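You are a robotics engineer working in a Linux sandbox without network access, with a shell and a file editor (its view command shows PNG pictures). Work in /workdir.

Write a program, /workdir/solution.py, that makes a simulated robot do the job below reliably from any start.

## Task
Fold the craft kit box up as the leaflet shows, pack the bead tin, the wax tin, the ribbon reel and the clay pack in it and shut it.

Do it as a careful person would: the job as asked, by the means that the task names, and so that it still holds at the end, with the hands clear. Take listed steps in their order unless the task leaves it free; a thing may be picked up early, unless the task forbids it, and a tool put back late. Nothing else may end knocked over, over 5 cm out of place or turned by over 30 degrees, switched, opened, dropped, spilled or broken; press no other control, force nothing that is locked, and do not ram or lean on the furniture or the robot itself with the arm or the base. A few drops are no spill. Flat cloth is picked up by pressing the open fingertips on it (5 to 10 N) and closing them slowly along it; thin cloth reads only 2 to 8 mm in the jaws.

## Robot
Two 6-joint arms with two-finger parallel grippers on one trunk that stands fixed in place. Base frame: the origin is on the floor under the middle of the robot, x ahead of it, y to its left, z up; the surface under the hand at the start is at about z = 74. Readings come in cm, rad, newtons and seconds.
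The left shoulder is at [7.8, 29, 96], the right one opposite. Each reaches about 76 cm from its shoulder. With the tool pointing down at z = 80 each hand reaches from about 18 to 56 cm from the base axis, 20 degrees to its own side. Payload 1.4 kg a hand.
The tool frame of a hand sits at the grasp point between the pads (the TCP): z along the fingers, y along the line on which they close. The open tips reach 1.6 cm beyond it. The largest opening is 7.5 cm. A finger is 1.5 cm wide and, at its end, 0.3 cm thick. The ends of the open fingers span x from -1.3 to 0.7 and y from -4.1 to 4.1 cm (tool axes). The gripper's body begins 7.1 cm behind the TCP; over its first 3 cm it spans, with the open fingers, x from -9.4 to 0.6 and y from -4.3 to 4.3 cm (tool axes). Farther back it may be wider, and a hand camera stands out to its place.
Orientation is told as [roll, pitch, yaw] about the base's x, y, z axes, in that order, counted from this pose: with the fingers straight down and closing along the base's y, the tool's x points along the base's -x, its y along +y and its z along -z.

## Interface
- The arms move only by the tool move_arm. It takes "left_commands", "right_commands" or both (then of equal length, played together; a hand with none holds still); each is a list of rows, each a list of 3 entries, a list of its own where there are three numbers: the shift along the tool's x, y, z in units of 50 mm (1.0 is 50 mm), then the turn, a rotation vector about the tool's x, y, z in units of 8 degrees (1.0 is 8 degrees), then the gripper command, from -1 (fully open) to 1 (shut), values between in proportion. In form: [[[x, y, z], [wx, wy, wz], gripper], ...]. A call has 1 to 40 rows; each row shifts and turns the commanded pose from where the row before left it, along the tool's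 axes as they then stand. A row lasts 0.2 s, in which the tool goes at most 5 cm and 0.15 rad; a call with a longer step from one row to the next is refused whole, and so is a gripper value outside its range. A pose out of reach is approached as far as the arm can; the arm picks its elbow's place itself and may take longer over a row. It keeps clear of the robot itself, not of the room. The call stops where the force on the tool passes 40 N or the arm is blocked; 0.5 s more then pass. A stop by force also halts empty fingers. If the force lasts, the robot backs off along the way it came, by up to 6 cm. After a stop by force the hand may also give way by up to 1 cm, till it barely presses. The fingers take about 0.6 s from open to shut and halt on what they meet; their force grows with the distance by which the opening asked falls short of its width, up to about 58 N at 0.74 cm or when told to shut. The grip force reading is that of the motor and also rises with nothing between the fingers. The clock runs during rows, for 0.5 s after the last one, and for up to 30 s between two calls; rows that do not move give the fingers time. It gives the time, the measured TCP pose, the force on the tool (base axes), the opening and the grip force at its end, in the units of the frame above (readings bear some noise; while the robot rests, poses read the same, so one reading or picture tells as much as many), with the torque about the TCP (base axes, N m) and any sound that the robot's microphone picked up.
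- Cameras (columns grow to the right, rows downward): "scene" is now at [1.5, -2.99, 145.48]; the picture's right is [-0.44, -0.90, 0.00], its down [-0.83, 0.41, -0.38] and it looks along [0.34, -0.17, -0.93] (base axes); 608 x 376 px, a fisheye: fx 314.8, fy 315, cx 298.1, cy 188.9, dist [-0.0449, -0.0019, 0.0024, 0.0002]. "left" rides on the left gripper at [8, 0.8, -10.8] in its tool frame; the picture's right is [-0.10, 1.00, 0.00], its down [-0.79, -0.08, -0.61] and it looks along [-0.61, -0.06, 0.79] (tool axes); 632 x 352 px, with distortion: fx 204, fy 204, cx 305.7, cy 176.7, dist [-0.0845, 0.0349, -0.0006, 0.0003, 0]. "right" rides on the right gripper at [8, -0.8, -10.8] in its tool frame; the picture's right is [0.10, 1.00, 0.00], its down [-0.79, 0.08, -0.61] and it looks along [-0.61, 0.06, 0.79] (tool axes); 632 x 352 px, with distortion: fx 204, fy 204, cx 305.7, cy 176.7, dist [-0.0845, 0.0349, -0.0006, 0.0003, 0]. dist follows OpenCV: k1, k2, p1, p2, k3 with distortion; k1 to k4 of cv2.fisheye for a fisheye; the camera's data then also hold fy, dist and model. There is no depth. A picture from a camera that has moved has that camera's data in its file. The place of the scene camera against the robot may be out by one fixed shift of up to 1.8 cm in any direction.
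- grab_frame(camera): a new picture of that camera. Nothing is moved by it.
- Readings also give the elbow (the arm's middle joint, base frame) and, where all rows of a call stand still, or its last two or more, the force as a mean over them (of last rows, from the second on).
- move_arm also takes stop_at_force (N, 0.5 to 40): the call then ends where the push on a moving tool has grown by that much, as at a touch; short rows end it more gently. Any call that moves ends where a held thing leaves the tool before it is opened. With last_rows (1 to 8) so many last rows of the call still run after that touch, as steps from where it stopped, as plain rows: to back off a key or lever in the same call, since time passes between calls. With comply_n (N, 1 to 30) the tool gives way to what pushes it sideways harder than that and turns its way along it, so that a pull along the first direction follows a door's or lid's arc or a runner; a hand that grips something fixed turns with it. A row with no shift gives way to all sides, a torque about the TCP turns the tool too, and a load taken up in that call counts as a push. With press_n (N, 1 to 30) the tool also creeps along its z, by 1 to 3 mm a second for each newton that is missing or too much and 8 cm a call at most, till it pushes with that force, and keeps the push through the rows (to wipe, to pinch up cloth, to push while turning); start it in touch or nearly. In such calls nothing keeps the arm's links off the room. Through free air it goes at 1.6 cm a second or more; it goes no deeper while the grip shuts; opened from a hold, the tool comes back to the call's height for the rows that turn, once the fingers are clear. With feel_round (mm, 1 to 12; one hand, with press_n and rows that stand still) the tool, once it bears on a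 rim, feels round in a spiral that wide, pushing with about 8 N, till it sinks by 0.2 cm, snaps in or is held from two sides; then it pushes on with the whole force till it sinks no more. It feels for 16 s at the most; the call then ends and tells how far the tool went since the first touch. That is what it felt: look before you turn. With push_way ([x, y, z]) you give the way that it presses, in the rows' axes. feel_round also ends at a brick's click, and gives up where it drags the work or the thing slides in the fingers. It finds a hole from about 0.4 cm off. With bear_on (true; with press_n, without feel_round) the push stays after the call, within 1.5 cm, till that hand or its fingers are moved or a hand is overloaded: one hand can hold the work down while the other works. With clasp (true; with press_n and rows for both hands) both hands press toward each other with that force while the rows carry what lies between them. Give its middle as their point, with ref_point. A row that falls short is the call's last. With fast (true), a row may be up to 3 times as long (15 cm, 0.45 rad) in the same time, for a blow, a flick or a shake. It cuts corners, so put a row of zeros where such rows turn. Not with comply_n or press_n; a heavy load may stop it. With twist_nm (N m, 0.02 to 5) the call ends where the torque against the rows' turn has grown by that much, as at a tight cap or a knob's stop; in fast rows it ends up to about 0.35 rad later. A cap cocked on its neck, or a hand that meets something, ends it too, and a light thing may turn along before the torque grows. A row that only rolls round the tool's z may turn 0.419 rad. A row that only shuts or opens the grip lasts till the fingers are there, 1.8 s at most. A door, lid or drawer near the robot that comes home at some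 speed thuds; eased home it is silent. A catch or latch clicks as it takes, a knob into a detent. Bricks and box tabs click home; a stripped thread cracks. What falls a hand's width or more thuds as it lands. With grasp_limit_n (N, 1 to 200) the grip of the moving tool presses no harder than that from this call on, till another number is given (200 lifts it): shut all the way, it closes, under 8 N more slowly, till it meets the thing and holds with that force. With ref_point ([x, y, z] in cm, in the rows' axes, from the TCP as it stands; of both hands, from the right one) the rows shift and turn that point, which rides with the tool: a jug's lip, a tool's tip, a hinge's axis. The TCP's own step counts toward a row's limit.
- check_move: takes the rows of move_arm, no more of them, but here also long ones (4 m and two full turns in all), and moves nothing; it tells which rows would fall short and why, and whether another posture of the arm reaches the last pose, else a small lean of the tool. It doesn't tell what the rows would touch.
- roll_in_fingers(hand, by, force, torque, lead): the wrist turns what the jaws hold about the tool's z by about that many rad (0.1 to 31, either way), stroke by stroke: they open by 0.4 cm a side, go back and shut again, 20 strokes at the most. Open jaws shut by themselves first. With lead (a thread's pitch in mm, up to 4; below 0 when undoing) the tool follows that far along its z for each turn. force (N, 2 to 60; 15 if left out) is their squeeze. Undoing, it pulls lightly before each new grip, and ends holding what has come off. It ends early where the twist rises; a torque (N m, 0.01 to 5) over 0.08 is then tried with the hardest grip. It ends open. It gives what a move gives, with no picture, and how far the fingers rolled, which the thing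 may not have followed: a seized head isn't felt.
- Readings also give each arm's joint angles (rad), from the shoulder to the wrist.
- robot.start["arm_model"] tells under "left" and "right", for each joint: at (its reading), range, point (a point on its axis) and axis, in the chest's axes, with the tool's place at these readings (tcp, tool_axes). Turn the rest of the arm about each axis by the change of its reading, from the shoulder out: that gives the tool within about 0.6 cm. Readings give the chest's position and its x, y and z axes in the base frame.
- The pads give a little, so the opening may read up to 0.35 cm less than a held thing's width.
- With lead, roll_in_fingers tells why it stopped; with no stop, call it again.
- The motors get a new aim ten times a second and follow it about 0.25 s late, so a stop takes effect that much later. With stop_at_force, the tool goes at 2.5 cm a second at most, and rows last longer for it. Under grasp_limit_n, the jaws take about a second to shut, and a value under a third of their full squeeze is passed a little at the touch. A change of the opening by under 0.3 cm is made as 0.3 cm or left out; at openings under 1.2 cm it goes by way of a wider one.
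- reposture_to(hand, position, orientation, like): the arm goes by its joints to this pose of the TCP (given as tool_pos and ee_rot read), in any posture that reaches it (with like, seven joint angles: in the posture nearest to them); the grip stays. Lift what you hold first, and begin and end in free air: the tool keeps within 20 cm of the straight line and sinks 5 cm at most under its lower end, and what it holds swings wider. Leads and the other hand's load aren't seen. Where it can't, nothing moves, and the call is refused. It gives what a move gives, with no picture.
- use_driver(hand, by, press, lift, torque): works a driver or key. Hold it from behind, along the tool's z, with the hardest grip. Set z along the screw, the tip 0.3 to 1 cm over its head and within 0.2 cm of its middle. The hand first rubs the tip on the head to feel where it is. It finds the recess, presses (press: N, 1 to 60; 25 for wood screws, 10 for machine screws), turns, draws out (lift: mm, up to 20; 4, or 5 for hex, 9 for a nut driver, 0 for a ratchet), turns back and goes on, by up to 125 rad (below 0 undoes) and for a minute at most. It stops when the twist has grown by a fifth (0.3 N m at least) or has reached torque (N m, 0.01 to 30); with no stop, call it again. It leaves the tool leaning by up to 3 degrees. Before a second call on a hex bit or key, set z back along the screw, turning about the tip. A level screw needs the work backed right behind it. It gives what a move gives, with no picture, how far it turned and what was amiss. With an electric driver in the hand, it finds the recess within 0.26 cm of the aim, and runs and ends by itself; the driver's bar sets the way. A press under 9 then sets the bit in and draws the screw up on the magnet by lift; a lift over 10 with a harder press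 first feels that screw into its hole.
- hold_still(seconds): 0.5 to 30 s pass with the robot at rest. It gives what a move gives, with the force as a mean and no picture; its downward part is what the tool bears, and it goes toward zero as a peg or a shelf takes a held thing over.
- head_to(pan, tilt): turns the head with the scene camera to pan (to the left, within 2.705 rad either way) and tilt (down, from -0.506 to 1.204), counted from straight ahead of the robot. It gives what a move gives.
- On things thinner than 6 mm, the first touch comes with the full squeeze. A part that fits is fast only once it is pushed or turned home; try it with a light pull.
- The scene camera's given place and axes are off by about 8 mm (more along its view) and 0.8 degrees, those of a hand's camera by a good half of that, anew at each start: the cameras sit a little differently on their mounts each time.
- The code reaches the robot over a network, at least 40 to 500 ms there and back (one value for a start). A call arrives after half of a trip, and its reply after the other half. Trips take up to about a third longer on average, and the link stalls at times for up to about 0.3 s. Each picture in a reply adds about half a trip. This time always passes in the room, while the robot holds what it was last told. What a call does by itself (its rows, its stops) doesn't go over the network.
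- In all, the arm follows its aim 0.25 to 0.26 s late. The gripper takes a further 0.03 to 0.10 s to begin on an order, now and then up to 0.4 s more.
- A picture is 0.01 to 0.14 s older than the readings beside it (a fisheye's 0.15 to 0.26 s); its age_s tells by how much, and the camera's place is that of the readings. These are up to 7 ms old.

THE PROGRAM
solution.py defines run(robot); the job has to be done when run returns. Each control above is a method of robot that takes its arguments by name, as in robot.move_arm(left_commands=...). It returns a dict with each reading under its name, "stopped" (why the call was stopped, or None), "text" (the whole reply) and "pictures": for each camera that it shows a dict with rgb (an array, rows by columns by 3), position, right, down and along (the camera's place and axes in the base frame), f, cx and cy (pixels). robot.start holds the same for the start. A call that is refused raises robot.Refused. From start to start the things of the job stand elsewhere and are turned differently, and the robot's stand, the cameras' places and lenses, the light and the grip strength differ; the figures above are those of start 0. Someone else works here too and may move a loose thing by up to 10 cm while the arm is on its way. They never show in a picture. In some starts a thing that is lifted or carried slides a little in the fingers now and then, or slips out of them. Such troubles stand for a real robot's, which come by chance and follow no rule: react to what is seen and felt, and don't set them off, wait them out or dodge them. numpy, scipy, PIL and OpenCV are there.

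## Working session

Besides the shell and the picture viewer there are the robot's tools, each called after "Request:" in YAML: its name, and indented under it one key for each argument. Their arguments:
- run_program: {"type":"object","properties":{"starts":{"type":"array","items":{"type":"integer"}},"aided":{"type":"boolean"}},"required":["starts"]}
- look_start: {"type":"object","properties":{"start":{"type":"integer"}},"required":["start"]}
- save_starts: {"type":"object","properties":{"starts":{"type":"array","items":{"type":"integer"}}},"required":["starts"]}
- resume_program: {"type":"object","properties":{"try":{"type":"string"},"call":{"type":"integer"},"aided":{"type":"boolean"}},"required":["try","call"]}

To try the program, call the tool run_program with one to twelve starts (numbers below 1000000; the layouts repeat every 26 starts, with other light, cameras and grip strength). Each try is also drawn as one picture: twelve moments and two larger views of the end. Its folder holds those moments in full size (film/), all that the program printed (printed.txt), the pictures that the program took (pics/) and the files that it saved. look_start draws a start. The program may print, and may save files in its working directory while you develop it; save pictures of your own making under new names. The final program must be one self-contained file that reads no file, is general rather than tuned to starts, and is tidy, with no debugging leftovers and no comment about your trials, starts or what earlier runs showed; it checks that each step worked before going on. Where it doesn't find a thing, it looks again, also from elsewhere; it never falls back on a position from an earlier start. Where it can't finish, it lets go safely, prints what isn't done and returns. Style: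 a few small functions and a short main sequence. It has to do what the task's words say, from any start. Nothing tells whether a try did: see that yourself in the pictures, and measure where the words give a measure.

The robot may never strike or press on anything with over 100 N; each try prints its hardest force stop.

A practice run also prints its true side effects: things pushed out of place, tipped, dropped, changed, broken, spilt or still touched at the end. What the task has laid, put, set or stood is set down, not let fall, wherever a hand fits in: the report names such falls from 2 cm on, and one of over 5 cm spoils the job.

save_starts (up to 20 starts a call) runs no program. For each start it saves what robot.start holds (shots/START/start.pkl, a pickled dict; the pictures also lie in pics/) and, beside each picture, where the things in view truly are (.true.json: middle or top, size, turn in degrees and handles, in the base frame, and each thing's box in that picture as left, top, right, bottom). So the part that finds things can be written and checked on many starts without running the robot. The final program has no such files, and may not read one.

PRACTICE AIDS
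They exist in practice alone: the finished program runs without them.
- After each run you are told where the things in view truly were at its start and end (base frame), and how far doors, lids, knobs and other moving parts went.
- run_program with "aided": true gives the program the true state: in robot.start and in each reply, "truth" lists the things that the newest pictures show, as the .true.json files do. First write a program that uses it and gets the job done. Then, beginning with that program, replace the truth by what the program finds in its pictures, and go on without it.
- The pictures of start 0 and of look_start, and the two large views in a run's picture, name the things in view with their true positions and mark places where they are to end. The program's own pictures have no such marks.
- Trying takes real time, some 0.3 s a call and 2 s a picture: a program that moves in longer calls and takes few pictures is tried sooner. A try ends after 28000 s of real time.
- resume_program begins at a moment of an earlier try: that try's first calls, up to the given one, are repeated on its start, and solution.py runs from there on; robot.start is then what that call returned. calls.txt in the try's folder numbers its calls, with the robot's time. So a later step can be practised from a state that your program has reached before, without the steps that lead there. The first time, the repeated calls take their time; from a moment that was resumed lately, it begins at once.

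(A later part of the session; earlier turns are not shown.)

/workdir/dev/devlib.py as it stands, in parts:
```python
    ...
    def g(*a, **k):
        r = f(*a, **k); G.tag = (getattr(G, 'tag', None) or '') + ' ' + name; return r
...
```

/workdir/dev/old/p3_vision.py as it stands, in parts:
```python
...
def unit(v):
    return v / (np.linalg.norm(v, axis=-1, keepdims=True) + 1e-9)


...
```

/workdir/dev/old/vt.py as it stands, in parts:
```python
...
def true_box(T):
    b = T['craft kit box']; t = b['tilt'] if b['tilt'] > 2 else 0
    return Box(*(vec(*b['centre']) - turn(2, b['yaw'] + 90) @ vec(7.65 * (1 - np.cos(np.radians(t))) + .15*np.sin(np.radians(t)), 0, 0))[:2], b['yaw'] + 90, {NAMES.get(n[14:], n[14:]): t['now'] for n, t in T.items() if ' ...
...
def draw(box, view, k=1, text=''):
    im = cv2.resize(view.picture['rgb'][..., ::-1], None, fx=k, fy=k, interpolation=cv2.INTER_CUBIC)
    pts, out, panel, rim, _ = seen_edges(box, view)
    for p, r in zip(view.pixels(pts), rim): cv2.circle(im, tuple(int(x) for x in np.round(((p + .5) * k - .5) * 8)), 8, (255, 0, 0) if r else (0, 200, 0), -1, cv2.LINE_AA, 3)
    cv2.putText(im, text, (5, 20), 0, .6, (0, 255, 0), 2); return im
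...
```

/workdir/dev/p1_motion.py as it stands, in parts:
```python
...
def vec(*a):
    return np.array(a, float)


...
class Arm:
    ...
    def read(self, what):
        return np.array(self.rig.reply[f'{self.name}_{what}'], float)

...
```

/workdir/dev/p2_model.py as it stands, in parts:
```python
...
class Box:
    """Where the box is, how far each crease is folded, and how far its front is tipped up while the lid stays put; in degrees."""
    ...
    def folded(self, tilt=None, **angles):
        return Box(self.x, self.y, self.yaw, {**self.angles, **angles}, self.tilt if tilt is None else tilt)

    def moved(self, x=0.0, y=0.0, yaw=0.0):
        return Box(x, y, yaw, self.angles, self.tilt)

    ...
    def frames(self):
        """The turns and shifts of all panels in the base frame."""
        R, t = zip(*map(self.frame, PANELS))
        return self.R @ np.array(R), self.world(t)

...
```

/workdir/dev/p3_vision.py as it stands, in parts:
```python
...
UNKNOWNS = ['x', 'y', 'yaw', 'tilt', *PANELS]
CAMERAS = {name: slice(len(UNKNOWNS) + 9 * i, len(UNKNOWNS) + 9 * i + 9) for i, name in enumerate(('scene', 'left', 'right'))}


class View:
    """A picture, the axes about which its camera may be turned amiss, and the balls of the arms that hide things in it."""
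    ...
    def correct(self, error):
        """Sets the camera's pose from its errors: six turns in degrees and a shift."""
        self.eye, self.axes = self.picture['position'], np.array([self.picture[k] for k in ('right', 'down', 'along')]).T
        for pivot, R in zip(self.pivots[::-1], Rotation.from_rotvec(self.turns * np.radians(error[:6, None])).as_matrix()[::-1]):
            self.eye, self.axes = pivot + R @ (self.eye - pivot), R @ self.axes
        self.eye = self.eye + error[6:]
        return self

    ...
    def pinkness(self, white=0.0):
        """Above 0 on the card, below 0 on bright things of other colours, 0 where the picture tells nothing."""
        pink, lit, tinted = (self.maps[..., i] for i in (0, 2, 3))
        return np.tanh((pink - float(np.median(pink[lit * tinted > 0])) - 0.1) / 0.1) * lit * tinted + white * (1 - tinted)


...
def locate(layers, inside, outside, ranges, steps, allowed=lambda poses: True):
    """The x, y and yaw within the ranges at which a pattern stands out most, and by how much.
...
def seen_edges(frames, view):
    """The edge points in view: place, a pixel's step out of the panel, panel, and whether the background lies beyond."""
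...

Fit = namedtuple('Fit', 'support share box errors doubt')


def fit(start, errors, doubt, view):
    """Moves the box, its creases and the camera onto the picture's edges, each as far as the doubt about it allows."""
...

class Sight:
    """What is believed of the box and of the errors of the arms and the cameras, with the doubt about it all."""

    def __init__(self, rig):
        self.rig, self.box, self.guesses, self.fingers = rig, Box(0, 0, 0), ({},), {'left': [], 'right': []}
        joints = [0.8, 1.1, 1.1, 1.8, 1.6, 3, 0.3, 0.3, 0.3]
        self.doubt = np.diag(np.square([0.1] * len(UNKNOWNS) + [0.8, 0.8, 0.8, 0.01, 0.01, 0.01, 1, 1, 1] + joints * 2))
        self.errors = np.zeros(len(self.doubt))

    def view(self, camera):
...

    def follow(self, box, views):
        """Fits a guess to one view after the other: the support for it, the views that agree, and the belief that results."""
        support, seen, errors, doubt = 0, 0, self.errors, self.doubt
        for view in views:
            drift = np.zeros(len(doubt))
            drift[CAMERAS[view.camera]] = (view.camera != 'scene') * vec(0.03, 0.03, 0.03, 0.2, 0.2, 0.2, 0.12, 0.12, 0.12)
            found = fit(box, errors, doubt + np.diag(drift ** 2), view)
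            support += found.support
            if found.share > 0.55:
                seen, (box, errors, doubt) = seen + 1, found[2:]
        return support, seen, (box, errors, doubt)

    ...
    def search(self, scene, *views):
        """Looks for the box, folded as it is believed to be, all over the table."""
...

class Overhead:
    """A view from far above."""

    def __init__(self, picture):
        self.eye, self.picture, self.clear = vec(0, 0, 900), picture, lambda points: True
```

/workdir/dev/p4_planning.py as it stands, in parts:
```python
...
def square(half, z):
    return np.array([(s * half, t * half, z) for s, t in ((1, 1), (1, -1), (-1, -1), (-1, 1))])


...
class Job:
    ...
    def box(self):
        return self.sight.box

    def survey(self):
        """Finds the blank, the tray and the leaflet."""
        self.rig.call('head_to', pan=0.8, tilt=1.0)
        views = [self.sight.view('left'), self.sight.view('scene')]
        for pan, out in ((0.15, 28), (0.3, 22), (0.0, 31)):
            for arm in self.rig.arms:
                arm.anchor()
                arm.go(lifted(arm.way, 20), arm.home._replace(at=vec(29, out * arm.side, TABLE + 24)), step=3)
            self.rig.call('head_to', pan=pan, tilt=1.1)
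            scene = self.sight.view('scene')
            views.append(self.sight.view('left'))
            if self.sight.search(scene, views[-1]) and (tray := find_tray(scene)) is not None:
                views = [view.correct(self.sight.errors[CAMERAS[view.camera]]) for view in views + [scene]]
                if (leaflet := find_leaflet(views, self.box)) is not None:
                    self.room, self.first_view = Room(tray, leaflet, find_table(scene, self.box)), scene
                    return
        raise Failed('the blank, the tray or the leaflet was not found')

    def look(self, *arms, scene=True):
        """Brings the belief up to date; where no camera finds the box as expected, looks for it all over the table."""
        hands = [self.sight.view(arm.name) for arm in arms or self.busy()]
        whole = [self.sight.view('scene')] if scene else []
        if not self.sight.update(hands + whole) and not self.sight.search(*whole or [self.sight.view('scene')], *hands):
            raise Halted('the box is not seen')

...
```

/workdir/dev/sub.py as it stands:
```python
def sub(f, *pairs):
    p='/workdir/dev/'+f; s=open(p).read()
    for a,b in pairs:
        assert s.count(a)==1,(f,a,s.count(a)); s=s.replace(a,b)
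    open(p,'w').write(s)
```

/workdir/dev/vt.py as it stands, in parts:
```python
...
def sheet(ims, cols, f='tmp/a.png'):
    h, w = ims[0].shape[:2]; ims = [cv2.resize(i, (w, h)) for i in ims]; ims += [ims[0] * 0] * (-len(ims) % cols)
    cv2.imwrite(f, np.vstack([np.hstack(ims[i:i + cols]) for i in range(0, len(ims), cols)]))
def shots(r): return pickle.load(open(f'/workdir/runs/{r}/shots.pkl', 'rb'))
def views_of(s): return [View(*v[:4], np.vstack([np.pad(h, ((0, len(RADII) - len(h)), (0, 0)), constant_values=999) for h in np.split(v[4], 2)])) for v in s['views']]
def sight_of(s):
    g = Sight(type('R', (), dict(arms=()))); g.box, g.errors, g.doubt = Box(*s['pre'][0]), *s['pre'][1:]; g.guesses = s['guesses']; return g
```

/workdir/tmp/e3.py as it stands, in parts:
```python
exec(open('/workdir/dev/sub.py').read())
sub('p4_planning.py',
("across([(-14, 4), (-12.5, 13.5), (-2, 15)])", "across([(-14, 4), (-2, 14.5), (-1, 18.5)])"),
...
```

```bash
cd /workdir; R=runs/064_start33; grep -n "== down" $R/log.txt; sed -n '/== down/,$p' $R/log.txt | cut -c1-200 | head -50; awk '$1>=528 && $1<=580' $R/moves.txt | cut -c1-220
```

```text
98:== down c462 t1146 real 1306
== down c462 t1146 real 1306
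   look 101 l True 0.5,-0.4,0.0,0.0 {'T': '77/88', 'I': '98/91'}
   look 102 ls True 0.5,-0.3,0.7,0.0 {'T': '77/88', 'I': '99/91'}
   slide l1 55,12,213 49,12,203 49,12,204
   sighted 473 right clay pack 3 True 47.8,-25.2,30.0 true 46.6,-25.4,75.3 y31
 pick c477 clay pack r2 (20, 3.8) True w3.8
   look 104 r True 0.8,0.0,0.3,0.0 {'T': '77/88', 'I': '99/91'}
 lay c485 clay pack (3.6, 3.4) True
   look 105 s True 0.5,-0.3,0.7,0.0 {'T': '77/88'}
   close True 3.1,2.7 176
   lies 3.6,3.0 (3.6, 3.4) 3.8,2.8,1.2
   sighted 491 left bead tin 3 True 50.6,-12.8,0.0 true 50.0,-12.3,75.3 y31
 pick c495 bead tin l10 (38, 4.8) True w4.7
   look 108 l True 0.4,-0.2,0.8,0.0 {'T': '77/88', 'I': '99/91'}
 lay c503 bead tin (-2.2, -3.4) True
   look 109 s True 0.5,-0.3,0.5,0.0 {'T': '76/88'}
   close True -1.8,-4.0 156
   lies -1.4,-4.2 (-2.2, -3.4) -1.5,-4.1,1.2
   sighted 510 left wax tin 3 True 43.2,-18.2,0.0 true 41.8,-17.2,75.3 y31
 pick c514 wax tin l12 (38, 4.2) True w4.0
   look 112 l True 0.5,-0.3,0.7,0.0 {'T': '76/88', 'I': '99/91'}
 lay c523 wax tin (-2.2, 3.4) True
   look 113 s True 0.5,-0.3,0.3,0.0 {'T': '76/88'}
   close True -2.5,3.3 156
   lies -0.8,2.6 (-2.2, 3.4) -0.9,2.5,1.2
   plans r15:(3.6,-3.4)
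   sighted 529 right ribbon reel 3 True 56.0,-21.6,0.0 true 54.9,-20.5,75.3 y31
 pick c533 ribbon reel r5 (30, 4.6) True w5.0
   look 116 r False 0.5,-0.3,0.3,0.0 {'T': '76/88', 'I': '99/91'}
   look 117 sr True -13.0,-6.5,-177.7,0.0 {'T': '76/88', 'I': '99/91'}
   look 118 r False -13.4,-6.2,-177.7,0.0 {'I': '99/91', 'B': '24/0', 'lbe': '86/101'}
   look 119 sr False -18.5,-7.8,179.5,0.0 {'I': '99/91', 'B': '24/0', 'lbe': '86/101'}
   look 120 r False -18.5,-7.8,179.5,0.0 {'I': '99/91', 'B': '24/3'}
   look 121 sr True -17.3,-8.2,-178.2,0.0 {'I': '99/91', 'B': '24/3'}
   HALTED c547 a hand has strayed
   sighted 552 scene ribbon reel 10 False 56.0,-21.6,0.0 true 42.6,4.6,76.8 y144
   sighted 553 right ribbon reel 10 False 56.0,-21.6,0.0 true 42.6,4.6,76.8 y144
   sighted 554 left ribbon reel 10 False 56.0,-21.6,0.0 true 42.6,4.6,76.8 y144
   sighted 555 scene ribbon reel 18 False 56.0,-21.6,0.0 true 42.6,4.6,76.8 y144
   sighted 556 right ribbon reel 18 False 56.0,-21.6,0.0 true 42.6,4.6,76.8 y144
   sighted 557 left ribbon reel 18 False 56.0,-21.6,0.0 true 42.6,4.6,76.8 y144
   sighted 560 right ribbon reel 3 True 43.4,4.4,0.0 true 42.6,4.6,76.8 y144
 pick c564 ribbon reel r27 (20, 4.6) True w5.0
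   look 130 r False -17.4,-8.2,-178.2,0.0 {'I': '99/91', 'B': '24/2'}
   look 131 sr True -18.2,-8.7,-178.0,0.0 {'T': '76/87', 'I': '99/91', 'B': '24/2'}
 lay c573 ribbon reel (3.6, -3.4) True
   look 132 s False -18.3,-8.8,-177.0,0.0 {'T': '76/87', 'B': '24/0', 'lw': '91/81'}
   look 133 s False -18.5,-7.6,-179.5,0.0 {'T': '76/87', 'B': '24/0', 'lw': '91/81'}
   HALTED c576 the box is not seen
   lies 3.6,-4.9 (3.6, -3.4) 16.7,4.3,1.2
528 r rows 12 t1279.0 at 54.1,-22.7,85.5 miss -0.0,0.0,-0.0 lead 0.8,-0.1,-0.3 2 deg want 0,0,0 F -2,-0,-0 w7.5/7.5 g0 [49.2 12.2 y-157] 
530 r rows 6 t1281.5 at 55.1,-22.4,78.3 miss -0.4,-0.1,-0.3 lead -0.1,0.1,-1.0 1 deg want 0,0,0 F -1,0,1 w7.5/7.5 g0 [49.2 12.2 y-157] 
531 r rows 2 t1282.7 at 55.5,-22.3,77.1 miss -0.2,-0.2,-0.1 lead -0.4,0.3,-1.2 1 deg want 0,0,0 F 0,-2,1 w7.5/7.5 g0 [49.2 12.2 y-157] 
532 r rows 3 t1284.2 at 55.4,-21.7,74.3 miss -0.8,-0.3,-0.3 lead 0.4,0.4,-1.2 0 deg want 0,0,-2 F -3,-1,3 w7.5/7.5 g0 [49.2 12.2 y-157] 
533 r rows 5 t1287.6 at 56.0,-21.6,74.2 miss -0.2,-0.2,-0.4 lead -0.2,0.3,-1.1 1 deg want 0,0,-2 F -2,-1,2 w5.0/0.0 g8 [49.2 12.2 y-157] 
534 r rows 4 t1289.2 at 55.4,-22.5,78.1 miss -0.2,-0.1,-0.5 lead -0.1,-0.0,1.2 2 deg want 0,0,0 F 2,0,-1 w5.0/0.0 g8 [49.2 12.2 y-157] 
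535 r rows 15 t1293.1 at 46.8,12.5,78.3 miss -1.1,-0.0,-0.5 lead 0.6,-0.2,-1.1 2 deg want 0,0,0 F -1,0,-1 w5.0/0.0 g8 [49.2 12.2 y-157] 
538 r rows 35 t1302.8 at 43.1,4.9,74.3 miss 1.6,1.4,2.6 lead -2.0,-1.3,-3.2 6 deg want 0,0,0 F -0,-2,7 w4.9/0.0 g8 [49.6 11.9 y-157] B0 lbe102
541 r rows 5 t1306.2 at 43.1,4.9,74.3 miss 1.6,1.4,2.6 lead -2.0,-1.3,-3.2 6 deg want 0,0,0 F -2,-3,9 w4.9/0.0 g8 [49.6 11.9 y-157] 
542 r rows 5 t1308.1 at 43.1,4.8,74.5 miss 1.6,1.4,-3.5 lead -1.4,-0.7,-0.8 4 deg want 0,0,0 F -0,0,2 w4.9/0.0 g8 [49.6 11.9 y-157] 
543 r rows 13 t1311.6 at 36.6,3.3,77.8 miss -0.7,-0.2,-0.1 lead -0.1,-0.0,-1.1 1 deg want 0,0,0 F -1,-1,-0 w4.9/0.0 g7 [49.6 11.9 y-157] B3 lbe89
546 r rows 11 t1316.2 at 43.8,4.3,75.7 miss 6.8,2.2,-2.5 lead -0.3,-1.0,-1.1 3 deg want 0,0,0 F -1,-1,0 w5.0/0.0 g8 [49.6 11.8 y-157] lbe101
547 r rows 5 t1318.0 at 43.8,4.3,75.7 miss 6.8,2.2,-2.5 lead -0.3,-1.0,-1.1 3 deg want 0,0,0 F -2,-1,2 w4.9/0.0 g7 [49.6 11.8 y-157] 
549 r rows 2 t1320.2 at 42.8,4.1,74.9 miss -0.5,-0.4,-0.9 lead 0.4,0.3,0.8 1 deg want 0,0,0 F -1,0,0 w7.5/7.5 g0 [49.6 11.8 y-157] lbe99
550 r rows 6 t1322.2 at 44.4,5.8,80.0 miss 1.1,1.3,-6.0 lead -0.2,-0.4,1.2 0 deg want 0,0,0 F 1,1,0 w7.5/7.5 g0 [49.6 11.8 y-157] 
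551 r rows 26 t1328.3 at 28.9,-28.0,97.9 miss -0.1,0.0,-0.1 lead 0.0,-0.3,0.1 2 deg want 0,0,0 F 1,-1,-0 w7.5/7.5 g0 [49.6 11.8 y-157] 
559 r rows 15 t1337.1 at 43.3,4.8,84.7 miss -0.1,0.4,0.1 lead 0.5,0.2,-0.5 2 deg want 0,0,0 F -1,-2,0 w7.5/7.5 g0 [49.6 11.8 y-157] 
561 r rows 5 t1339.5 at 42.4,4.0,78.5 miss -0.4,-0.2,-0.1 lead -0.0,-0.0,-1.2 1 deg want 0,0,0 F 0,-0,1 w7.5/7.5 g0 [49.6 11.8 y-157] 
562 r rows 2 t1340.7 at 42.7,4.3,77.1 miss -0.3,-0.1,-0.1 lead -0.1,-0.3,-1.3 1 deg want 0,0,0 F 0,0,0 w7.5/7.5 g0 [49.6 11.8 y-157] 
563 r rows 3 t1342.1 at 42.9,4.1,74.3 miss -0.8,-0.4,-0.3 lead 0.7,0.1,-1.2 0 deg want 0,0,-2 F -4,-2,3 w7.5/7.5 g0 [49.7 11.9 y-158] B0
564 r rows 5 t1345.8 at 43.3,4.6,74.2 miss -0.4,0.1,-0.3 lead 0.3,-0.4,-1.1 1 deg want 0,0,-2 F -2,-1,2 w5.0/0.0 g6 [49.7 11.9 y-157] lbe97
565 r rows 4 t1347.3 at 42.5,4.1,77.9 miss -0.3,-0.2,-0.7 lead -0.2,-0.2,1.2 1 deg want 0,0,0 F 1,1,-1 w5.0/0.0 g6 [49.7 11.9 y-157] B3 lbe89
566 r rows 11 t1350.5 at 33.5,2.3,78.1 miss -0.7,-0.8,-0.6 lead 0.0,0.4,-0.5 2 deg want 0,0,0 F -0,0,1 w4.9/0.0 g10 [49.7 11.9 y-157] 
569 r rows 2 t1353.3 at 36.1,1.4,78.1 miss -0.0,-0.3,-0.1 lead -0.3,-0.2,-1.1 2 deg want 0,0,0 F -1,-0,1 w4.9/0.0 g10 [49.7 11.9 y-157] 
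570 r rows 1 t1354.3 at 35.9,1.1,76.8 miss -0.3,-0.5,-0.3 lead -0.1,-0.0,-0.8 1 deg want 0,0,0 F 0,0,-1 w4.9/0.0 g10 [49.7 11.9 y-157] 
571 r rows 3 t1355.7 at 35.5,1.0,74.2 miss -0.9,-1.2,-0.3 lead 0.3,0.6,-1.3 1 deg want 0,0,-3 F -2,-3,5 w4.9/0.0 g10 [49.7 11.9 y-157] B0
572 r rows 3 t1357.1 at 35.7,1.2,74.3 miss -0.7,-1.0,-0.3 lead 0.5,0.9,-0.7 2 deg want 0,0,-1 F -2,-2,3 w5.6/5.6 g0 [49.8 12.0 y-158] lw82
573 r rows 6 t1359.1 at 36.5,1.7,82.5 miss 0.3,0.0,-0.0 lead -0.0,0.2,1.3 1 deg want 0,0,0 F 0,0,-1 w5.6/5.6 g0 [49.8 12.0 y-158] 
575 r rows 14 t1363.2 at 28.8,-28.2,98.1 miss -0.2,-0.2,0.1 lead -0.7,0.1,0.0 1 deg want 0,0,0 F 0,0,-0 w5.6/5.6 g0 [49.8 12.0 y-158] 
579 r rows 11 t1375.4 at 36.6,-3.1,82.2 miss -0.0,0.2,-0.2 lead 0.3,0.5,-0.2 1 deg want 0,0,0 F -2,-1,-0 w4.1/4.0 g0 [49.8 12.0 y-158] 
```

```bash
cd /workdir; mkdir -p dev/bak064; cp dev/p*.py dev/bak064/; cat > tmp/e1.py <<'E'
exec(open('/workdir/dev/sub.py').read())
sub('p3_vision.py',
("""Fit = namedtuple('Fit', 'support share box errors doubt')
""","""Fit = namedtuple('Fit', 'support share box errors doubt')
Belief = namedtuple('Belief', 'support seen box errors doubt')
"""),
("""class Sight:
""","""def find_box(scene, box):
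    \"\"\"Looks for the box, folded as it is, all over the table.\"\"\"
    points, out, _, rim = seen_edges(box.moved().frames(), Overhead(scene.picture))
    points, out = points[rim][::4], unit(out[rim][::4])
    place, _ = locate([(scene, scene.pinkness())], np.vstack([points - 1.2 * out, points - 3.5 * out]), points + 1.5 * out,
                      [(18, 62), (-10, 38), (box.yaw - 120, box.yaw + 130)], (2, 2, 10))
    return box.moved(*place)


def follow(box, errors, doubt, views):
    \"\"\"Fits a guess to one view after the other, to the whole scene first if the place is in doubt.\"\"\"
    support = seen = 0
    for view in sorted(views, key=lambda view: (view.camera == 'scene') != (doubt[0, 0] > 1)):
        drift = np.zeros(len(doubt))
        drift[CAMERAS[view.camera]] = (view.camera != 'scene') * vec(0.03, 0.03, 0.03, 0.2, 0.2, 0.2, 0.12, 0.12, 0.12)
        found = fit(box, errors, doubt + np.diag(drift ** 2), view)
        support += found.support
        if found.share > 0.55:
            seen, (box, errors, doubt) = seen + 1, found[2:]
    return Belief(support, seen, box, errors, doubt)


class Sight:
"""),
("""        joints = [0.8, 1.1, 1.1, 1.8, 1.6, 3, 0.3, 0.3, 0.3]
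        self.doubt = np.diag(np.square([0.1] * len(UNKNOWNS) + [0.8, 0.8, 0.8, 0.01, 0.01, 0.01, 1, 1, 1] + joints * 2))
        self.errors = np.zeros(len(self.doubt))
""","""        self.errors, self.doubt = np.zeros(len(FIRST_DOUBT)), np.diag(FIRST_DOUBT ** 2)
"""),
("""enumerate(('scene', 'left', 'right'))}
""","""enumerate(('scene', 'left', 'right'))}
FIRST_DOUBT = np.array([1.05, 1.05, 4] + [0.1] * (len(UNKNOWNS) - 3) + [0.8, 0.8, 0.8, 0.01, 0.01, 0.01, 1, 1, 1]
                       + [0.8, 1.1, 1.1, 1.8, 1.6, 3, 0.3, 0.3, 0.3] * 2)
"""))
s=open('/workdir/dev/p3_vision.py').read()
a=s.index("    def follow(self, box, views):"); b=s.index("class Overhead:")
s=s[:a]+'''    def weigh(self, box, errors, doubt, views):
        return max((follow(box.folded(**guess), errors, doubt, views) for guess in self.guesses), key=lambda belief: belief.support)

    def afresh(self, scene, views):
        """What the views tell without what is believed of the box's place and of these cameras."""
        kept = np.arange(len(self.errors)) >= 3
        for view in views:
            kept[CAMERAS[view.camera]] = view is scene
        return self.weigh(find_box(scene, self.box), self.errors * kept, self.doubt * np.outer(kept, kept) + np.diag(FIRST_DOUBT ** 2 * ~kept), views)

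    def update(self, views):
        """Takes the guess that the views support most, and begins afresh if one of them disagrees; tells whether the box was seen."""
        belief = self.weigh(self.box, self.errors, self.doubt, views)
        for scene in [view for view in views if view.camera == 'scene' and belief.seen < len(views)]:
            other = self.afresh(scene.correct(self.errors[CAMERAS['scene']]), views)
            if other.seen > belief.seen and other.support > belief.support + 8:
                belief = other
        if belief.seen:
            (box, self.errors, self.doubt), self.guesses = belief[2:], ({},)
            self.box = box.folded(tilt=0) if box.tilt < box.angles['back'] + 8 else box.folded(back=0)
        for arm in self.rig.arms:
            error = self.errors[CAMERAS[arm.name]]
            arm.offsets, arm.shift = np.radians(error[:6]), error[6:]
        for view in views:
            view.correct(self.errors[CAMERAS[view.camera]])
        return belief.seen > 0


'''+s[b:]
open('/workdir/dev/p3_vision.py','w').write(s)
E
python3 tmp/e1.py; cat > tmp/r2.py <<'E'
exec(open('/workdir/dev/vt.py').read())
import os
def off(box,b): return '%.1f,%.1f,%.0f'%(box.x-b.x,box.y-b.y,(box.yaw-b.yaw+180)%360-180)
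for r in sys.argv[1:]:
    S=[s for s in shots(r)]; skip=False; tried=0
    for n,s in enumerate(S):
        if 'views' not in s or n==0: continue
        if skip: skip=False; continue
        vs=views_of(s); g=sight_of(s)
        if not s['ok'] and n+1<len(S) and 'views' in S[n+1]:
            vs=views_of(S[n+1]); skip=True
        elif not any(v.camera=='scene' for v in vs): continue
        else:
            post=Box(*s['box']); d=np.diag(np.diag(g.doubt)*0+0.01)
            if all(fit(post,s['errors'],d,v).share>0.65 for v in vs): continue
        if 'craft kit box' not in s['T']: continue
        b=true_box(s['T'])
        one=g.weigh(g.box,g.errors,g.doubt,vs)
        if one.seen==len(vs): continue
        sc=[v for v in vs if v.camera=='scene'][0]; t=time.time()
        two=g.afresh(sc.correct(g.errors[CAMERAS['scene']]),vs); t=time.time()-t
        de=[np.abs(two.errors-one.errors)[CAMERAS[a]][:6].max().round(1) for a in ('left','right')]
        print(r,n,''.join(v.camera[0] for v in vs),'| %d %.0f %s | %d %.0f %s'%(one.seen,one.support,off(one.box,b),two.seen,two.support,off(two.box,b)),*de,'%.1fs'%t,'TAKE'*bool(two.seen>one.seen and two.support>one.support+8),flush=True)
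E
export OMP_NUM_THREADS=1 OPENBLAS_NUM_THREADS=1; (python3 tmp/r2.py $(cd runs; ls -d 064_*) > tmp/r2a.txt 2>&1 &) ; timeout 570 python3 tmp/r2.py $(cd runs; ls -d 063_*) > tmp/r2b.txt 2>&1; cat tmp/r2a.txt tmp/r2b.txt | wc -l
```

```text
75
```

```bash
cd /workdir; cat tmp/r2a.txt tmp/r2b.txt; pgrep -f r2.py
```

```text
064_start17 69 lrs | 2 59 -1.1,0.0,0 | 2 63 -0.6,-0.2,-2 2.3 1.2 0.8s 
064_start28 6 ls | 1 43 -0.5,0.0,1 | 1 42 -0.3,-0.1,0 0.7 0.0 1.5s 
064_start29 2 ls | 1 -1 3.3,-0.9,-14 | 2 5 -0.4,1.0,40 2.9 0.0 0.3s 
064_start29 4 rs | 1 29 2.5,-0.5,-12 | 2 51 0.2,0.9,1 0.1 9.0 1.5s TAKE
064_start29 6 rs | 1 22 3.0,-0.7,-11 | 2 48 0.2,0.9,0 0.2 8.7 1.5s TAKE
064_start29 8 rs | 1 27 2.8,-0.9,-11 | 2 47 0.0,0.9,1 0.2 7.3 1.5s TAKE
064_start29 10 rs | 1 26 2.8,-1.5,-9 | 2 46 0.1,0.7,1 0.1 7.5 1.5s TAKE
064_start29 12 rs | 1 27 2.9,-1.4,-9 | 2 43 0.2,0.8,1 0.1 7.4 1.5s TAKE
064_start29 13 sl | 0 -8 2.9,-1.4,-9 | 2 26 0.2,0.7,1 3.7 0.1 0.3s TAKE
064_start29 15 sl | 1 31 0.2,0.8,1 | 1 29 0.3,0.9,1 2.9 0.0 0.4s 
064_start29 32 sr | 1 -2 -0.2,1.1,1 | 1 49 -0.1,1.1,1 0.1 3.3 0.3s 
064_start29 38 lrs | 2 56 0.0,1.2,2 | 3 97 0.1,0.9,1 0.5 7.0 0.4s TAKE
064_start29 42 sr | 1 -2 0.1,1.2,1 | 2 60 -0.1,0.7,0 0.6 5.2 0.4s TAKE
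064_start29 44 rs | 1 13 0.3,1.1,1 | 2 54 0.0,0.7,0 0.5 5.8 1.6s TAKE
064_start29 45 sr | 1 12 0.3,1.1,1 | 2 36 0.0,0.8,0 0.3 4.5 0.4s TAKE
064_start29 47 rs | 1 19 0.2,1.2,1 | 2 25 0.2,1.2,1 0.1 2.4 1.2s 
064_start29 48 lrs | 2 55 0.3,1.2,1 | 3 63 0.3,1.0,1 0.6 2.2 0.5s 
064_start29 50 sr | 1 9 0.3,1.2,1 | 1 29 0.3,1.1,1 0.0 3.3 0.4s 
064_start29 52 rs | 1 20 0.3,1.2,1 | 1 25 0.3,1.1,1 0.0 3.3 1.2s 
064_start29 53 lrs | 2 43 0.4,1.1,1 | 2 52 0.3,1.0,0 1.0 3.3 0.4s 
064_start29 55 sr | 1 -9 0.2,1.2,1 | 2 53 -0.1,0.8,-0 0.6 5.1 0.4s TAKE
064_start29 57 rs | 1 15 0.2,1.2,1 | 2 54 -0.0,0.7,1 0.5 5.8 1.5s TAKE
064_start29 58 sr | 1 12 0.2,1.2,1 | 2 30 0.0,1.0,1 0.2 3.2 0.4s TAKE
064_start29 60 rs | 1 20 0.2,1.2,1 | 2 36 -0.1,0.9,1 0.4 5.1 1.2s TAKE
064_start29 61 lrs | 2 50 0.3,1.1,1 | 3 69 0.1,0.6,1 1.4 5.9 0.5s TAKE
064_start29 63 sr | 1 -10 0.2,1.1,1 | 2 52 -0.1,0.7,0 0.7 5.1 0.4s TAKE
064_start29 65 rs | 1 15 0.2,1.2,1 | 2 52 -0.1,0.7,0 0.5 5.8 1.6s TAKE
064_start29 66 lrs | 2 39 0.2,1.2,1 | 3 89 0.1,0.6,0 1.1 6.1 0.5s TAKE
064_start29 68 sr | 1 24 0.3,1.1,1 | 1 31 0.2,1.2,1 0.1 3.3 0.4s 
064_start29 71 lrs | 2 62 0.2,0.9,1 | 3 66 0.2,0.8,1 0.7 7.0 0.4s 
064_start29 73 sr | 1 6 0.4,1.0,2 | 2 46 0.0,0.6,1 0.5 5.7 0.4s TAKE
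064_start29 78 sr | 1 19 0.3,0.9,1 | 2 51 -0.0,0.6,0 0.4 5.7 0.4s TAKE
064_start29 80 rs | 1 21 0.3,0.7,1 | 2 51 0.1,0.3,0 0.3 6.6 1.5s TAKE
064_start29 81 lrs | 2 36 0.3,0.7,-0 | 3 76 0.2,0.4,-1 1.6 5.5 0.4s TAKE
064_start29 83 sr | 1 -6 0.3,0.8,1 | 2 47 0.2,0.6,0 0.3 6.2 0.4s TAKE
064_start29 85 rs | 1 5 0.2,0.9,1 | 2 59 0.1,0.6,0 0.4 5.4 1.5s TAKE
064_start29 86 lrs | 2 25 0.2,0.8,1 | 3 88 0.0,0.5,1 0.8 5.7 0.5s TAKE
064_start29 88 sr | 1 27 0.3,0.9,1 | 2 38 0.2,0.8,1 0.1 4.5 0.4s TAKE
064_start29 90 rs | 1 22 0.3,0.9,1 | 2 44 0.1,0.5,1 0.3 6.3 1.6s TAKE
064_start29 91 lrs | 2 55 0.4,0.8,1 | 3 71 0.3,0.7,1 1.7 5.8 0.5s TAKE
064_start33 116 sr | 1 22 0.6,-0.3,0 | 2 70 0.7,0.0,0 0.1 1.5 0.3s TAKE
064_start33 118 sr | 0 -17 -13.4,-6.2,-178 | 0 2 -18.5,-7.8,179 0.0 4.6 0.3s 
064_start33 120 sr | 1 -26 -17.3,-8.2,-178 | 1 -11 -17.3,-8.1,-178 0.0 4.6 0.3s 
064_start33 130 sr | 0 -23 -17.4,-8.2,-178 | 1 -16 -18.3,-8.7,-178 0.0 4.6 0.3s 
064_start33 132 s | 0 8 -18.3,-8.8,-177 | 0 8 -18.5,-7.6,-179 0.0 0.0 0.2s 
064_start33 135 sr | 0 -6 -18.5,-7.6,-180 | 1 6 -18.9,-8.2,-179 0.0 4.6 0.3s TAKE
064_start33 137 sr | 0 -1 0.0,-21.4,-178 | 0 20 0.8,-20.0,-177 0.0 4.6 0.4s 
064_start33 139 s | 0 15 0.8,-20.0,-177 | 0 15 0.8,-20.0,-177 0.0 0.0 0.4s 
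064_start33 141 s | 0 16 0.8,-20.0,-177 | 0 15 0.8,-20.0,-177 0.0 0.0 0.6s 
064_start33 143 s | 0 15 0.8,-20.0,-177 | 0 15 0.8,-20.0,-177 0.0 0.0 0.9s 
064_start33 145 s | 0 16 0.8,-20.0,-177 | 0 15 0.8,-20.0,-177 0.0 0.0 1.1s 
064_start33 147 s | 0 16 0.8,-20.0,-177 | 0 15 0.8,-20.0,-177 0.0 0.0 1.2s 
064_start33 149 s | 0 16 0.8,-20.0,-177 | 0 15 0.8,-20.0,-177 0.0 0.0 1.5s 
064_start36 60 sr | 1 20 -0.6,-1.1,-0 | 1 14 -0.5,-1.3,0 0.1 2.7 0.4s 
063_start1 69 ls | 1 54 -0.5,0.1,-0 | 0 -16 18.6,9.0,35 2.7 0.0 0.4s 
063_start17 108 sr | 1 14 -0.8,0.3,0 | 2 41 -0.9,0.2,1 0.0 2.1 0.3s TAKE
063_start17 113 sr | 1 35 -0.8,0.3,-0 | 2 59 -1.0,0.1,0 0.1 2.2 0.4s TAKE
063_start19 73 s | 0 -18 7.3,32.5,-9 | 0 -10 5.4,18.8,-106 0.0 0.0 1.0s 
063_start19 75 s | 0 -7 2.5,17.0,-163 | 0 -7 2.4,16.9,-162 0.0 0.0 1.2s 
063_start19 77 s | 0 -6 2.4,16.9,-162 | 0 -6 2.4,16.9,-162 0.0 0.0 1.2s 
063_start19 79 s | 0 -6 2.4,16.9,-162 | 0 -6 2.4,16.9,-162 0.0 0.0 1.4s 
063_start19 81 s | 0 -6 2.5,16.9,-162 | 0 -6 2.5,16.9,-162 0.0 0.0 1.5s 
063_start19 83 s | 0 -6 2.5,16.9,-162 | 0 -6 2.5,16.9,-163 0.0 0.0 1.6s 
063_start20 6 ls | 1 34 -0.2,-0.7,-0 | 1 33 0.3,-1.1,0 0.6 0.0 0.4s 
063_start20 131 slr | 0 -2 3.6,6.5,-1 | 3 60 -0.5,-0.2,-2 2.2 1.5 0.4s TAKE
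063_start20 133 s | 0 -14 -8.8,21.0,58 | 0 -3 -19.4,19.0,-39 0.0 0.0 0.5s 
063_start20 135 s | 0 1 -22.1,18.3,-109 | 0 -1 -22.5,17.6,-106 0.0 0.0 0.6s 
063_start20 137 s | 0 2 -24.5,15.7,-94 | 0 -4 -19.5,19.1,-39 0.0 0.0 0.3s 
063_start20 139 s | 0 1 -22.1,18.3,-109 | 0 -3 -19.4,19.0,-39 0.0 0.0 0.4s 
063_start20 141 s | 0 1 -22.1,18.1,-109 | 0 -1 -22.5,18.0,-107 0.0 0.0 0.5s 
063_start24 43 sl | 0 -13 -2.8,2.0,5 | 2 53 0.6,0.0,1 2.0 0.1 1.5s TAKE
063_start24 101 rls | 2 49 0.9,-0.1,2 | 0 -21 4.9,9.0,-29 1.9 5.2 0.8s 
063_start25 54 sr | 1 16 -0.6,-1.2,-1 | 2 53 -0.7,-1.3,-0 0.1 2.0 0.3s TAKE
063_start25 67 sl | 1 16 -0.3,-0.7,-1 | 1 22 -1.4,-1.2,-1 2.1 0.0 0.3s 
063_start25 129 sr | 1 21 -0.5,-0.8,-0 | 2 49 -0.7,-0.6,-0 0.2 1.5 0.3s TAKE
063_start25 131 lrs | 2 82 -0.5,-0.8,-1 | 2 24 -1.6,-0.4,-90 2.1 2.3 0.4s 
16622
```

```bash
cd /workdir; cat > tmp/r3.py <<'E'
exec(open('/workdir/dev/vt.py').read())
def off(box,b): return '%.1f,%.1f,%.0f'%(box.x-b.x,box.y-b.y,(box.yaw-b.yaw+180)%360-180)
for r in sys.argv[1:]:
    S=[s for s in shots(r)]
    for n,s in enumerate(S):
        if 'views' not in s or not s['ok'] or 'craft kit box' not in s['T']: continue
        vs=views_of(s); g=sight_of(s); b=true_box(s['T'])
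        g.guesses=[{k:Box(*s['box']).angles[k] for gs in g.guesses for k in gs if k!='tilt'}] if g.guesses!=({},) else g.guesses
        one=g.weigh(g.box,g.errors,g.doubt,vs)
        print(r,n,''.join(v.camera[0] for v in vs),one.seen,'%.0f'%one.support,off(Box(*s['box']),b),'%.2f'%np.sqrt(g.doubt[0,0]),flush=True)
E
export OMP_NUM_THREADS=1 OPENBLAS_NUM_THREADS=1; (python3 tmp/r3.py $(cd runs; ls -d 064_*) > tmp/r3a.txt 2>&1 &) ; timeout 570 python3 tmp/r3.py $(cd runs; ls -d 063_*) > tmp/r3b.txt 2>&1; sleep 20; cat tmp/r3a.txt tmp/r3b.txt | wc -l;  cat tmp/r3a.txt tmp/r3b.txt | awk '$5<14' | sort -k5 -n | awk '{printf "%s; ", $0} END {print ""}' | sed 's/_start/-/g'; tail -n 3 tmp/r2a.txt
```

```text
2755
064-33 131 sr 1 -30 -18.2,-8.7,-178 1.05; 064-33 121 sr 1 -26 -17.3,-8.2,-178 1.46; 064-29 64 sr 1 -10 0.2,1.2,1 1.07; 064-29 56 sr 1 -9 0.2,1.2,1 1.07; 064-33 117 sr 1 -9 -13.0,-6.5,-178 1.05; 064-33 136 sr 1 -7 -18.8,-8.3,-179 1.53; 064-38 138 sl 1 -7 0.9,15.3,-96 1.05; 064-29 84 sr 1 -5 0.2,0.9,1 1.06; 064-29 43 sr 1 -2 0.2,1.2,1 1.07; 064-29 2 ls 1 -1 3.3,-0.9,-14 1.56; 064-29 33 sr 1 -0 -0.1,1.1,1 1.07; 063-20 136 s 0 1 -24.5,15.7,-94 2.69; 064-29 85 rs 1 5 0.2,0.9,1 0.50; 064-29 74 sr 1 6 0.3,1.1,1 1.06; 064-29 51 sr 1 9 0.3,1.2,1 1.07; 063-17 109 sr 1 11 -0.9,0.4,1 1.05; 064-29 1 l 1 12 0.5,0.8,1 0.56; 064-29 46 sr 1 12 0.3,1.2,1 1.06; 064-29 59 sr 1 12 0.2,1.2,1 1.06; 063-25 68 sl 1 13 -1.4,-1.2,-1 1.05; 064-29 44 rs 1 13 0.3,1.1,1 0.52; 064-45 116 sr 1 13 -0.1,-0.2,-0 1.05; 
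064_start45 115 sr | 1 13 -0.1,-0.2,-0 | 2 75 0.1,0.4,0 0.3 1.2 0.3s TAKE
064_start45 129 rls | 2 51 -0.1,-0.3,-0 | 1 3 -0.7,-1.4,90 2.8 2.5 0.6s 
064_start45 130 rls | 2 52 -0.1,-0.3,-0 | 1 8 -0.7,-1.4,91 2.9 2.5 0.8s 
```

```bash
cd /workdir; cat > tmp/e2.py <<'E'
exec(open('/workdir/dev/sub.py').read())
sub('p3_vision.py',("        if found.share > 0.55:","        if found.share > 0.55 and found.support > 5:"))
sub('p4_planning.py',("self.sight.search(scene, views[-1])","self.sight.update([scene, views[-1]])"),
('''        """Brings the belief up to date; where no camera finds the box as expected, looks for it all over the table."""
''','''        """Brings the belief up to date; without scene, the hands' cameras will do if they find the box as expected."""
'''),
("""        whole = [self.sight.view('scene')] if scene else []
        if not self.sight.update(hands + whole) and not self.sight.search(*whole or [self.sight.view('scene')], *hands):
""","""        if (scene or not self.sight.update(hands)) and not self.sight.update(hands + [self.sight.view('scene')]):
"""))
E
python3 tmp/e2.py; grep -n "search\|follow" dev/*.py | grep -v "^dev/p3" | head; tail -n 22 runs/064_start38/log.txt | cut -c1-200; cat dev/p5_6shut.py dev/p6_main.py
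```

```text
dev/x6.py:14:            m = re.search(r'row (\d+): ([^;]*)', t)
   look 139 l False 0.9,15.2,-95.4,0.0 {'RS': '82/90'}
   look 140 sl True -0.7,0.6,0.6,0.0 {'RS': '82/90'}
   look 141 l True -0.6,0.7,0.4,0.0 {'RS': '82/90'}
 lay c656 ribbon reel (3.6, 3.4) True
   look 142 s True -0.6,0.6,0.7,0.0 {'RS': '82/90'}
   close True 3.0,2.8 0
   lies 2.2,3.4 (3.6, 3.4) 2.1,3.2,1.2
   items 3.3,-3.5,1.2 -2.7,3.2,1.2 2.1,3.2,1.2 -3.0,-2.8,1.2
== pack c661 t1552 real 1745
   seen 19.9+-0.0
   look 144 l True -0.6,0.5,0.6,0.0 {'RS': '82/90'}
   slide l2 30,27,-0 37,15,-80 37,15,-80
   plans l3:(1,10) r2:(30,0,15,24)
 swung c683 [37.6 14.3 y-80] B90 L59
 tucked c689 #150 37.2,14.9,-79.0 [37.8 15.4 y-76] B87 L87 tk106
   look 151 lrs True -0.5,0.6,1.0,0.0 {'RS': '83/89'}
   look 152 lrs True -0.4,0.6,1.1,0.0 {'RS': '83/89'}
 shut c700 t1629 #152 [37.6 15.4 y-77] L94 tk86
   seen 88.6+91.5
== shut c702 t1639 real 1842
last [37.6 15.4 y-77] 
end real 1843


# ---------------------------------------------------------------- shutting the lid

# The creases of the back and of the lid, how far from its crease the lid is pushed (beyond 14: by its edge), and how hard.
SWING = [(45, 0, 15, 0.3), (60, 1, 15, 0.5), (75, 3, 15, 0.8), (88, 6, 15, 1), (90, 18, 11.5, 1.5), (90, 32, 9, 2), (90, 45, 7, 2.5), (90, 58, 7, 3)]
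HOME = [(90, 81, 11, 0), (90, 90, 11, 14)]
# The creases of the lid and of the tuck, and the pushes on them: the tuck is bent, and then goes down behind the front wall.
TUCK_IN = [(58, 42, 3, 0), (58, 52, 3, 1.5), (58, 68, 3, 3), (59, 85, 3.5, 4.5), (61, 106, 4, 5),
           (66, 108, 4, 5), (72, 108, 5, 5), (77, 106, 12, 5), (83, 106, 16, 4)]
BENDING, LOWERING = slice(-11, -6), slice(-7, -2)
# The corners of the shut fingers at their end and a little behind it.
END, FLANK = (np.array(list(product((x, 0.7), (-y, y), [z]))) for x, y, z in ((-1.3, 0.3, 1.6), (-3.7, 0.85, -0.8)))


def swing(box):
    """The rows of SWING from where the lid stands."""
    back, lid = box.angles['back'], box.angles['lid']
    rows = [(max(row[0], back), max(row[1], min(lid, 58)), *row[2:]) for row in SWING if sum(row[:2]) > min(back + lid + 5, 140)]
    return [(back, lid, rows[0][2], 0)] + rows


def lid_push(R, shape, r, push, drag=0):
    """The flank of the shut fingers pushes the lid by its edge or its tuck, or their end pushes its face and drags it forward."""
    at, axes = shape.on('lid', 12.45 + min(r, 14.3), 0, -CARD / 2), shape.frame('lid')[0]
    corners, towards = (FLANK, vec(-1, 0, 0)) if r > 14 else (END, axes[:, 2])
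    if r > 14:
        u, _, z = shape.on('tuck', 30.8, 0) - at
        at[0] += max(u + z * overhang(R), 0)
    return Box(0, 0, 0).way(at, R, 0, axes @ (drag, 0, push), corners[np.argmax(corners @ (R @ DOWN).T @ towards)])


def overhang(R):
    return 0.23 * abs(R[0, 1]) - R[0, 2] / R[2, 2]


def lid_pushes(box):
    """The drag on the lid keeps the box from sliding off under the push on the tuck."""
    rows = swing(box) + [(90, lid, 7, push, against / 2) for lid, _, push, against in TUCK_IN[:1] * 2 + TUCK_IN] + HOME
    shapes, options = [(box.folded(back=back, lid=lid), *rest) for back, lid, *rest in rows], []
    for heading, pitch, first, last in product(range(-90, 91, 30), (-12, 0, 12, 24), (-15, 0, 15), (0, 12, 24)):
        turns = turn(1, np.interp([sum(row[:2]) for row in rows], (45, 130), (first, last))) @ pose(pitch, heading=heading)
        ways = [lid_push(R, *shape) for shape, R in zip(shapes, turns)]
        start = ways[0]._replace(at=ways[0].at + vec(2.5, 0, 0))
        cost = 60 * max(overhang(turns[0]) - 0.25, 0) + 0.15 * (abs(pitch) + abs(last - 12))
        options.append((cost, [start._replace(at=start.at + 8 * Z), start] + ways, (heading, pitch, first, last)))
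    return Moves(options)


def tuck_guides(box):
    """Shut fingers keep the box from sliding while the lid swings up, and then steer the tuck in behind the front wall."""
    edges = [(box.folded(back=90, lid=lid, tuck=tuck).on('tuck', 30.8, 0, -CARD / 2), push) for lid, tuck, _, push in TUCK_IN]
    aside = (-12, edges[0][0][2] - 3, 22, 0)
    steps = [(-11, 11, 22, 0), (-10, 3.6, 35, 0)] + [(-8.2, 3.6, 35, 0)] * len(swing(box)) + [(-12, 4, 35, 0), aside]
    steps += [(min(u - 0.3, -5.7), max(z - 3, 5.2 if u > -6.3 else 6.5), 22, push) for (u, _, z), push in edges] + [aside] * len(HOME)
    return Moves([(abs(slant) / 5, [box.way(vec(u, 0, z), turn(1, -lean) @ turn(0, slant) @ turn(2, 90 * flip), 0, (push, 0, 0))
                                    for u, z, lean, push in steps], (flip, slant)) for flip, slant in product((1, -1), range(-30, 31, 10))], abreast=True)


def raised(way, rise):
    return way._replace(at=way.at + rise * Z)


def swing_up(job, guide, push):
    """Swings the lid up till it is seen to stand as it should; gives how much higher than planned that takes the hand."""
    guide.arm.go(*job.approach(guide)[1:3], grasp_limit_n=200)
    *ways, last = job.approach(push, alone=False)[1:BENDING.start]
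    push.arm.go(*ways)
    rise = sag = 0
    for _ in range(4):
        rise += 0.18 * np.clip(sag, -6, 6)
        push.arm.go(raised(last, rise))
        job.sight.expect(job.box.folded(back=90, lid=58), place=0.6, back=3, lid=4, tuck=8)
        job.look(guide.arm, push.arm)
        if abs(sag := job.box.angles['back'] + job.box.angles['lid'] - 146) < 3.5:
            break
    return rise


def tuck_in(job, guide, push, rise):
    """The tuck is in when the lid goes down; if it stays high, the tuck stands on the wall and is bent again."""
    guiding, pushing, part, start = guide.at(job.box), push.at(job.box), BENDING, job.box
    pushing[:LOWERING.start + 2] = [raised(way, rise) for way in pushing[:LOWERING.start + 2]]
    guide.arm.go(*guiding[part.start - 2:part.start])
    for _ in range(3):
        job.rig.play({guide.arm: guiding[part], push.arm: pushing[part]}, step=0.7)
        job.sight.expect(job.box.folded(back=90, lid=61, tuck=102), place=0.7, lid=4, tuck=8)
        job.look(guide.arm, push.arm)
        if np.linalg.norm(job.box.origin - start.origin) > 2.5:
            break
        guiding, part = guide.at(job.box), slice(LOWERING.start, LOWERING.start + 1)
        more = 1.5 * np.clip((guiding[part][0].at - guide.arm.point()) @ job.box.R[:, 0], 0, 1.5) * job.box.R[:, 0]
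        job.rig.play({guide.arm: [way._replace(force=way.force + more) for way in guiding[LOWERING]], push.arm: pushing[LOWERING]}, step=0.7)
        if push.arm.miss()[2] > 1.8:
            raise Halted('the hand has slid off the lid')
        if push.arm.miss()[2] > -0.6:
            return
    job.rig.play({guide.arm: [guiding[BENDING.start - 1]], push.arm: [raised(pushing[BENDING.start], 1.5)]})
    raise Halted('the tuck does not go in')


def press_home(job, guide, push):
    """The lid is let go between two presses, in case the tuck has caught on a supply."""
    free = guide.arm.way._replace(force=np.zeros(3))
    job.rig.play({guide.arm: [free], push.arm: [push.arm.way._replace(force=-16 * Z)]})
    guide.arm.go(guide.at(job.box)[-1])
    push.arm.go(lifted(push.arm.way, 0), lifted(push.arm.way, 6.8))
    job.sight.expect(job.box.folded(back=88, lid=86, tuck=90), place=1, back=2, lid=4, tuck=4)
    job.look(guide.arm, push.arm)
    push.arm.go(*push.at(job.box)[-len(HOME):], still=3)
    push.arm.go(lifted(push.arm.way, 0), lifted(push.arm.way, 14))


def close_lid(job):
    """The box is given room behind it, since it slides that way under the push on the tuck."""
    shape = job.box.moved()
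    plans = job.arrange(lid_pushes(shape), helper=tuck_guides(shape), shapes=[shape.folded(back=0, lid=90, tuck=0)])
    try:
        tuck_in(job, *plans, swing_up(job, *plans))
        press_home(job, *plans)
    finally:
        job.sight.expect(guesses=[dict(back=55, lid=50, tuck=60), dict(back=90, lid=75, tuck=100), dict(back=87, lid=91, tuck=88)],
                         place=0.8, back=3, lid=6, tuck=6)


def shut_lid(job):
    def press_lid():
        job.overfolds['lid'] += 1
        press(job, presses(-4.5).best(job.rig.arms, [job.box], job.room), lid=4, tuck=4)

    angle = lambda: job.box.angles['back'] + job.box.angles['lid']
    job.complete('the lid is not shut', lambda: angle() > 178 - 2 * job.overfolds['lid'], lambda: press_lid() if angle() > 167 else close_lid(job), 7)
    job.park(*job.rig.arms)


def run(robot):
    job = Job(robot)
    try:
        job.survey()
        raise_flaps(job, SIDES.values(), 86)
        fold_ears(job)
        fold_front(job)
        crease_back(job)
        fold_lid_flaps(job)
        set_down(job)
        pack_supplies(job)
        shut_lid(job)
    except (Failed, Halted) as trouble:
        print(f'The job is not done: {trouble}; the steps after that were left out.')
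        if job.room:
            job.withdraw()
```

```bash
cd /workdir; cat > tmp/r4.py <<'E'
exec(open('/workdir/dev/vt.py').read())
ims=[]
for r,n in (('064_start33',116),('064_start38',137),('064_start45',115),('063_start17',108),('063_start25',129),('063_start25',54)):
    S=shots(r); 
    while S[n]['ok']: n-=1
    s=S[n]; g=sight_of(s); vs=views_of(S[n+1]); h=[v for v in vs if v.camera!='scene'][0]
    h.correct(g.errors[CAMERAS[h.camera]]); ims.append(draw(g.box,h,1)); e0=h.eye-g.box.origin
    ok=g.update(vs); ims.append(draw(g.box,h,1)); print(r,n,ok,(h.eye-g.box.origin-e0).round(1),g.errors[CAMERAS[h.camera]].round(1),s['pre'][1][CAMERAS[h.camera]].round(1))
sheet([cv2.resize(i,None,fx=.8,fy=.8) for i in ims],2)
E
python3 tmp/r4.py
```

```text
064_start33 116 True [-2.  -0.5  1.3] [ 0.1 -1.   0.7  2.3 -0.4 -4.5 -0.3 -0.4  0.1] [-0.5  0.5 -0.2  0.9 -0.7 -4.6  0.8 -0.3 -0.2]
064_start38 137 True [  3.5 -12.1  -0.1] [ 0.2 -0.4  0.2  1.7  2.6  2.1 -0.2 -0.1  0.2] [ 0.1 -0.   0.9  1.5  1.3  0.7  0.8  0.2  0.5]
064_start45 115 True [-2.3 -1.   0.4] [-0.4 -0.8  1.6  3.2 -1.1  3.  -0.5 -0.8  0.1] [-1.3  0.4  0.7  2.2 -1.6  2.2  0.7 -0.3  0.2]
063_start17 108 True [ 0.2  1.  -1.1] [ 0.8  1.2  0.2 -1.3  0.6  0.1 -0.1  0.2 -0.2] [ 0.3 -0.2  0.8  0.8  0.8  0.2  0.1  0.2  0.1]
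063_start25 129 True [ 0.9 -0.4 -0.1] [-0.7  0.3  0.3  0.8  0.1 -1.7  0.  -0.2  0. ] [-0.6  0.2  1.3  2.3 -0.4 -1.5 -0.1 -0.1  0.1]
063_start25 54 True [0.9 1.1 0.4] [-0.5  0.7  0.2  1.2  1.4 -0.6  0.1 -0.  -0. ] [-1.  -0.2  2.3  1.4 -0.3 -2.   0.1  0.  -0.3]
```

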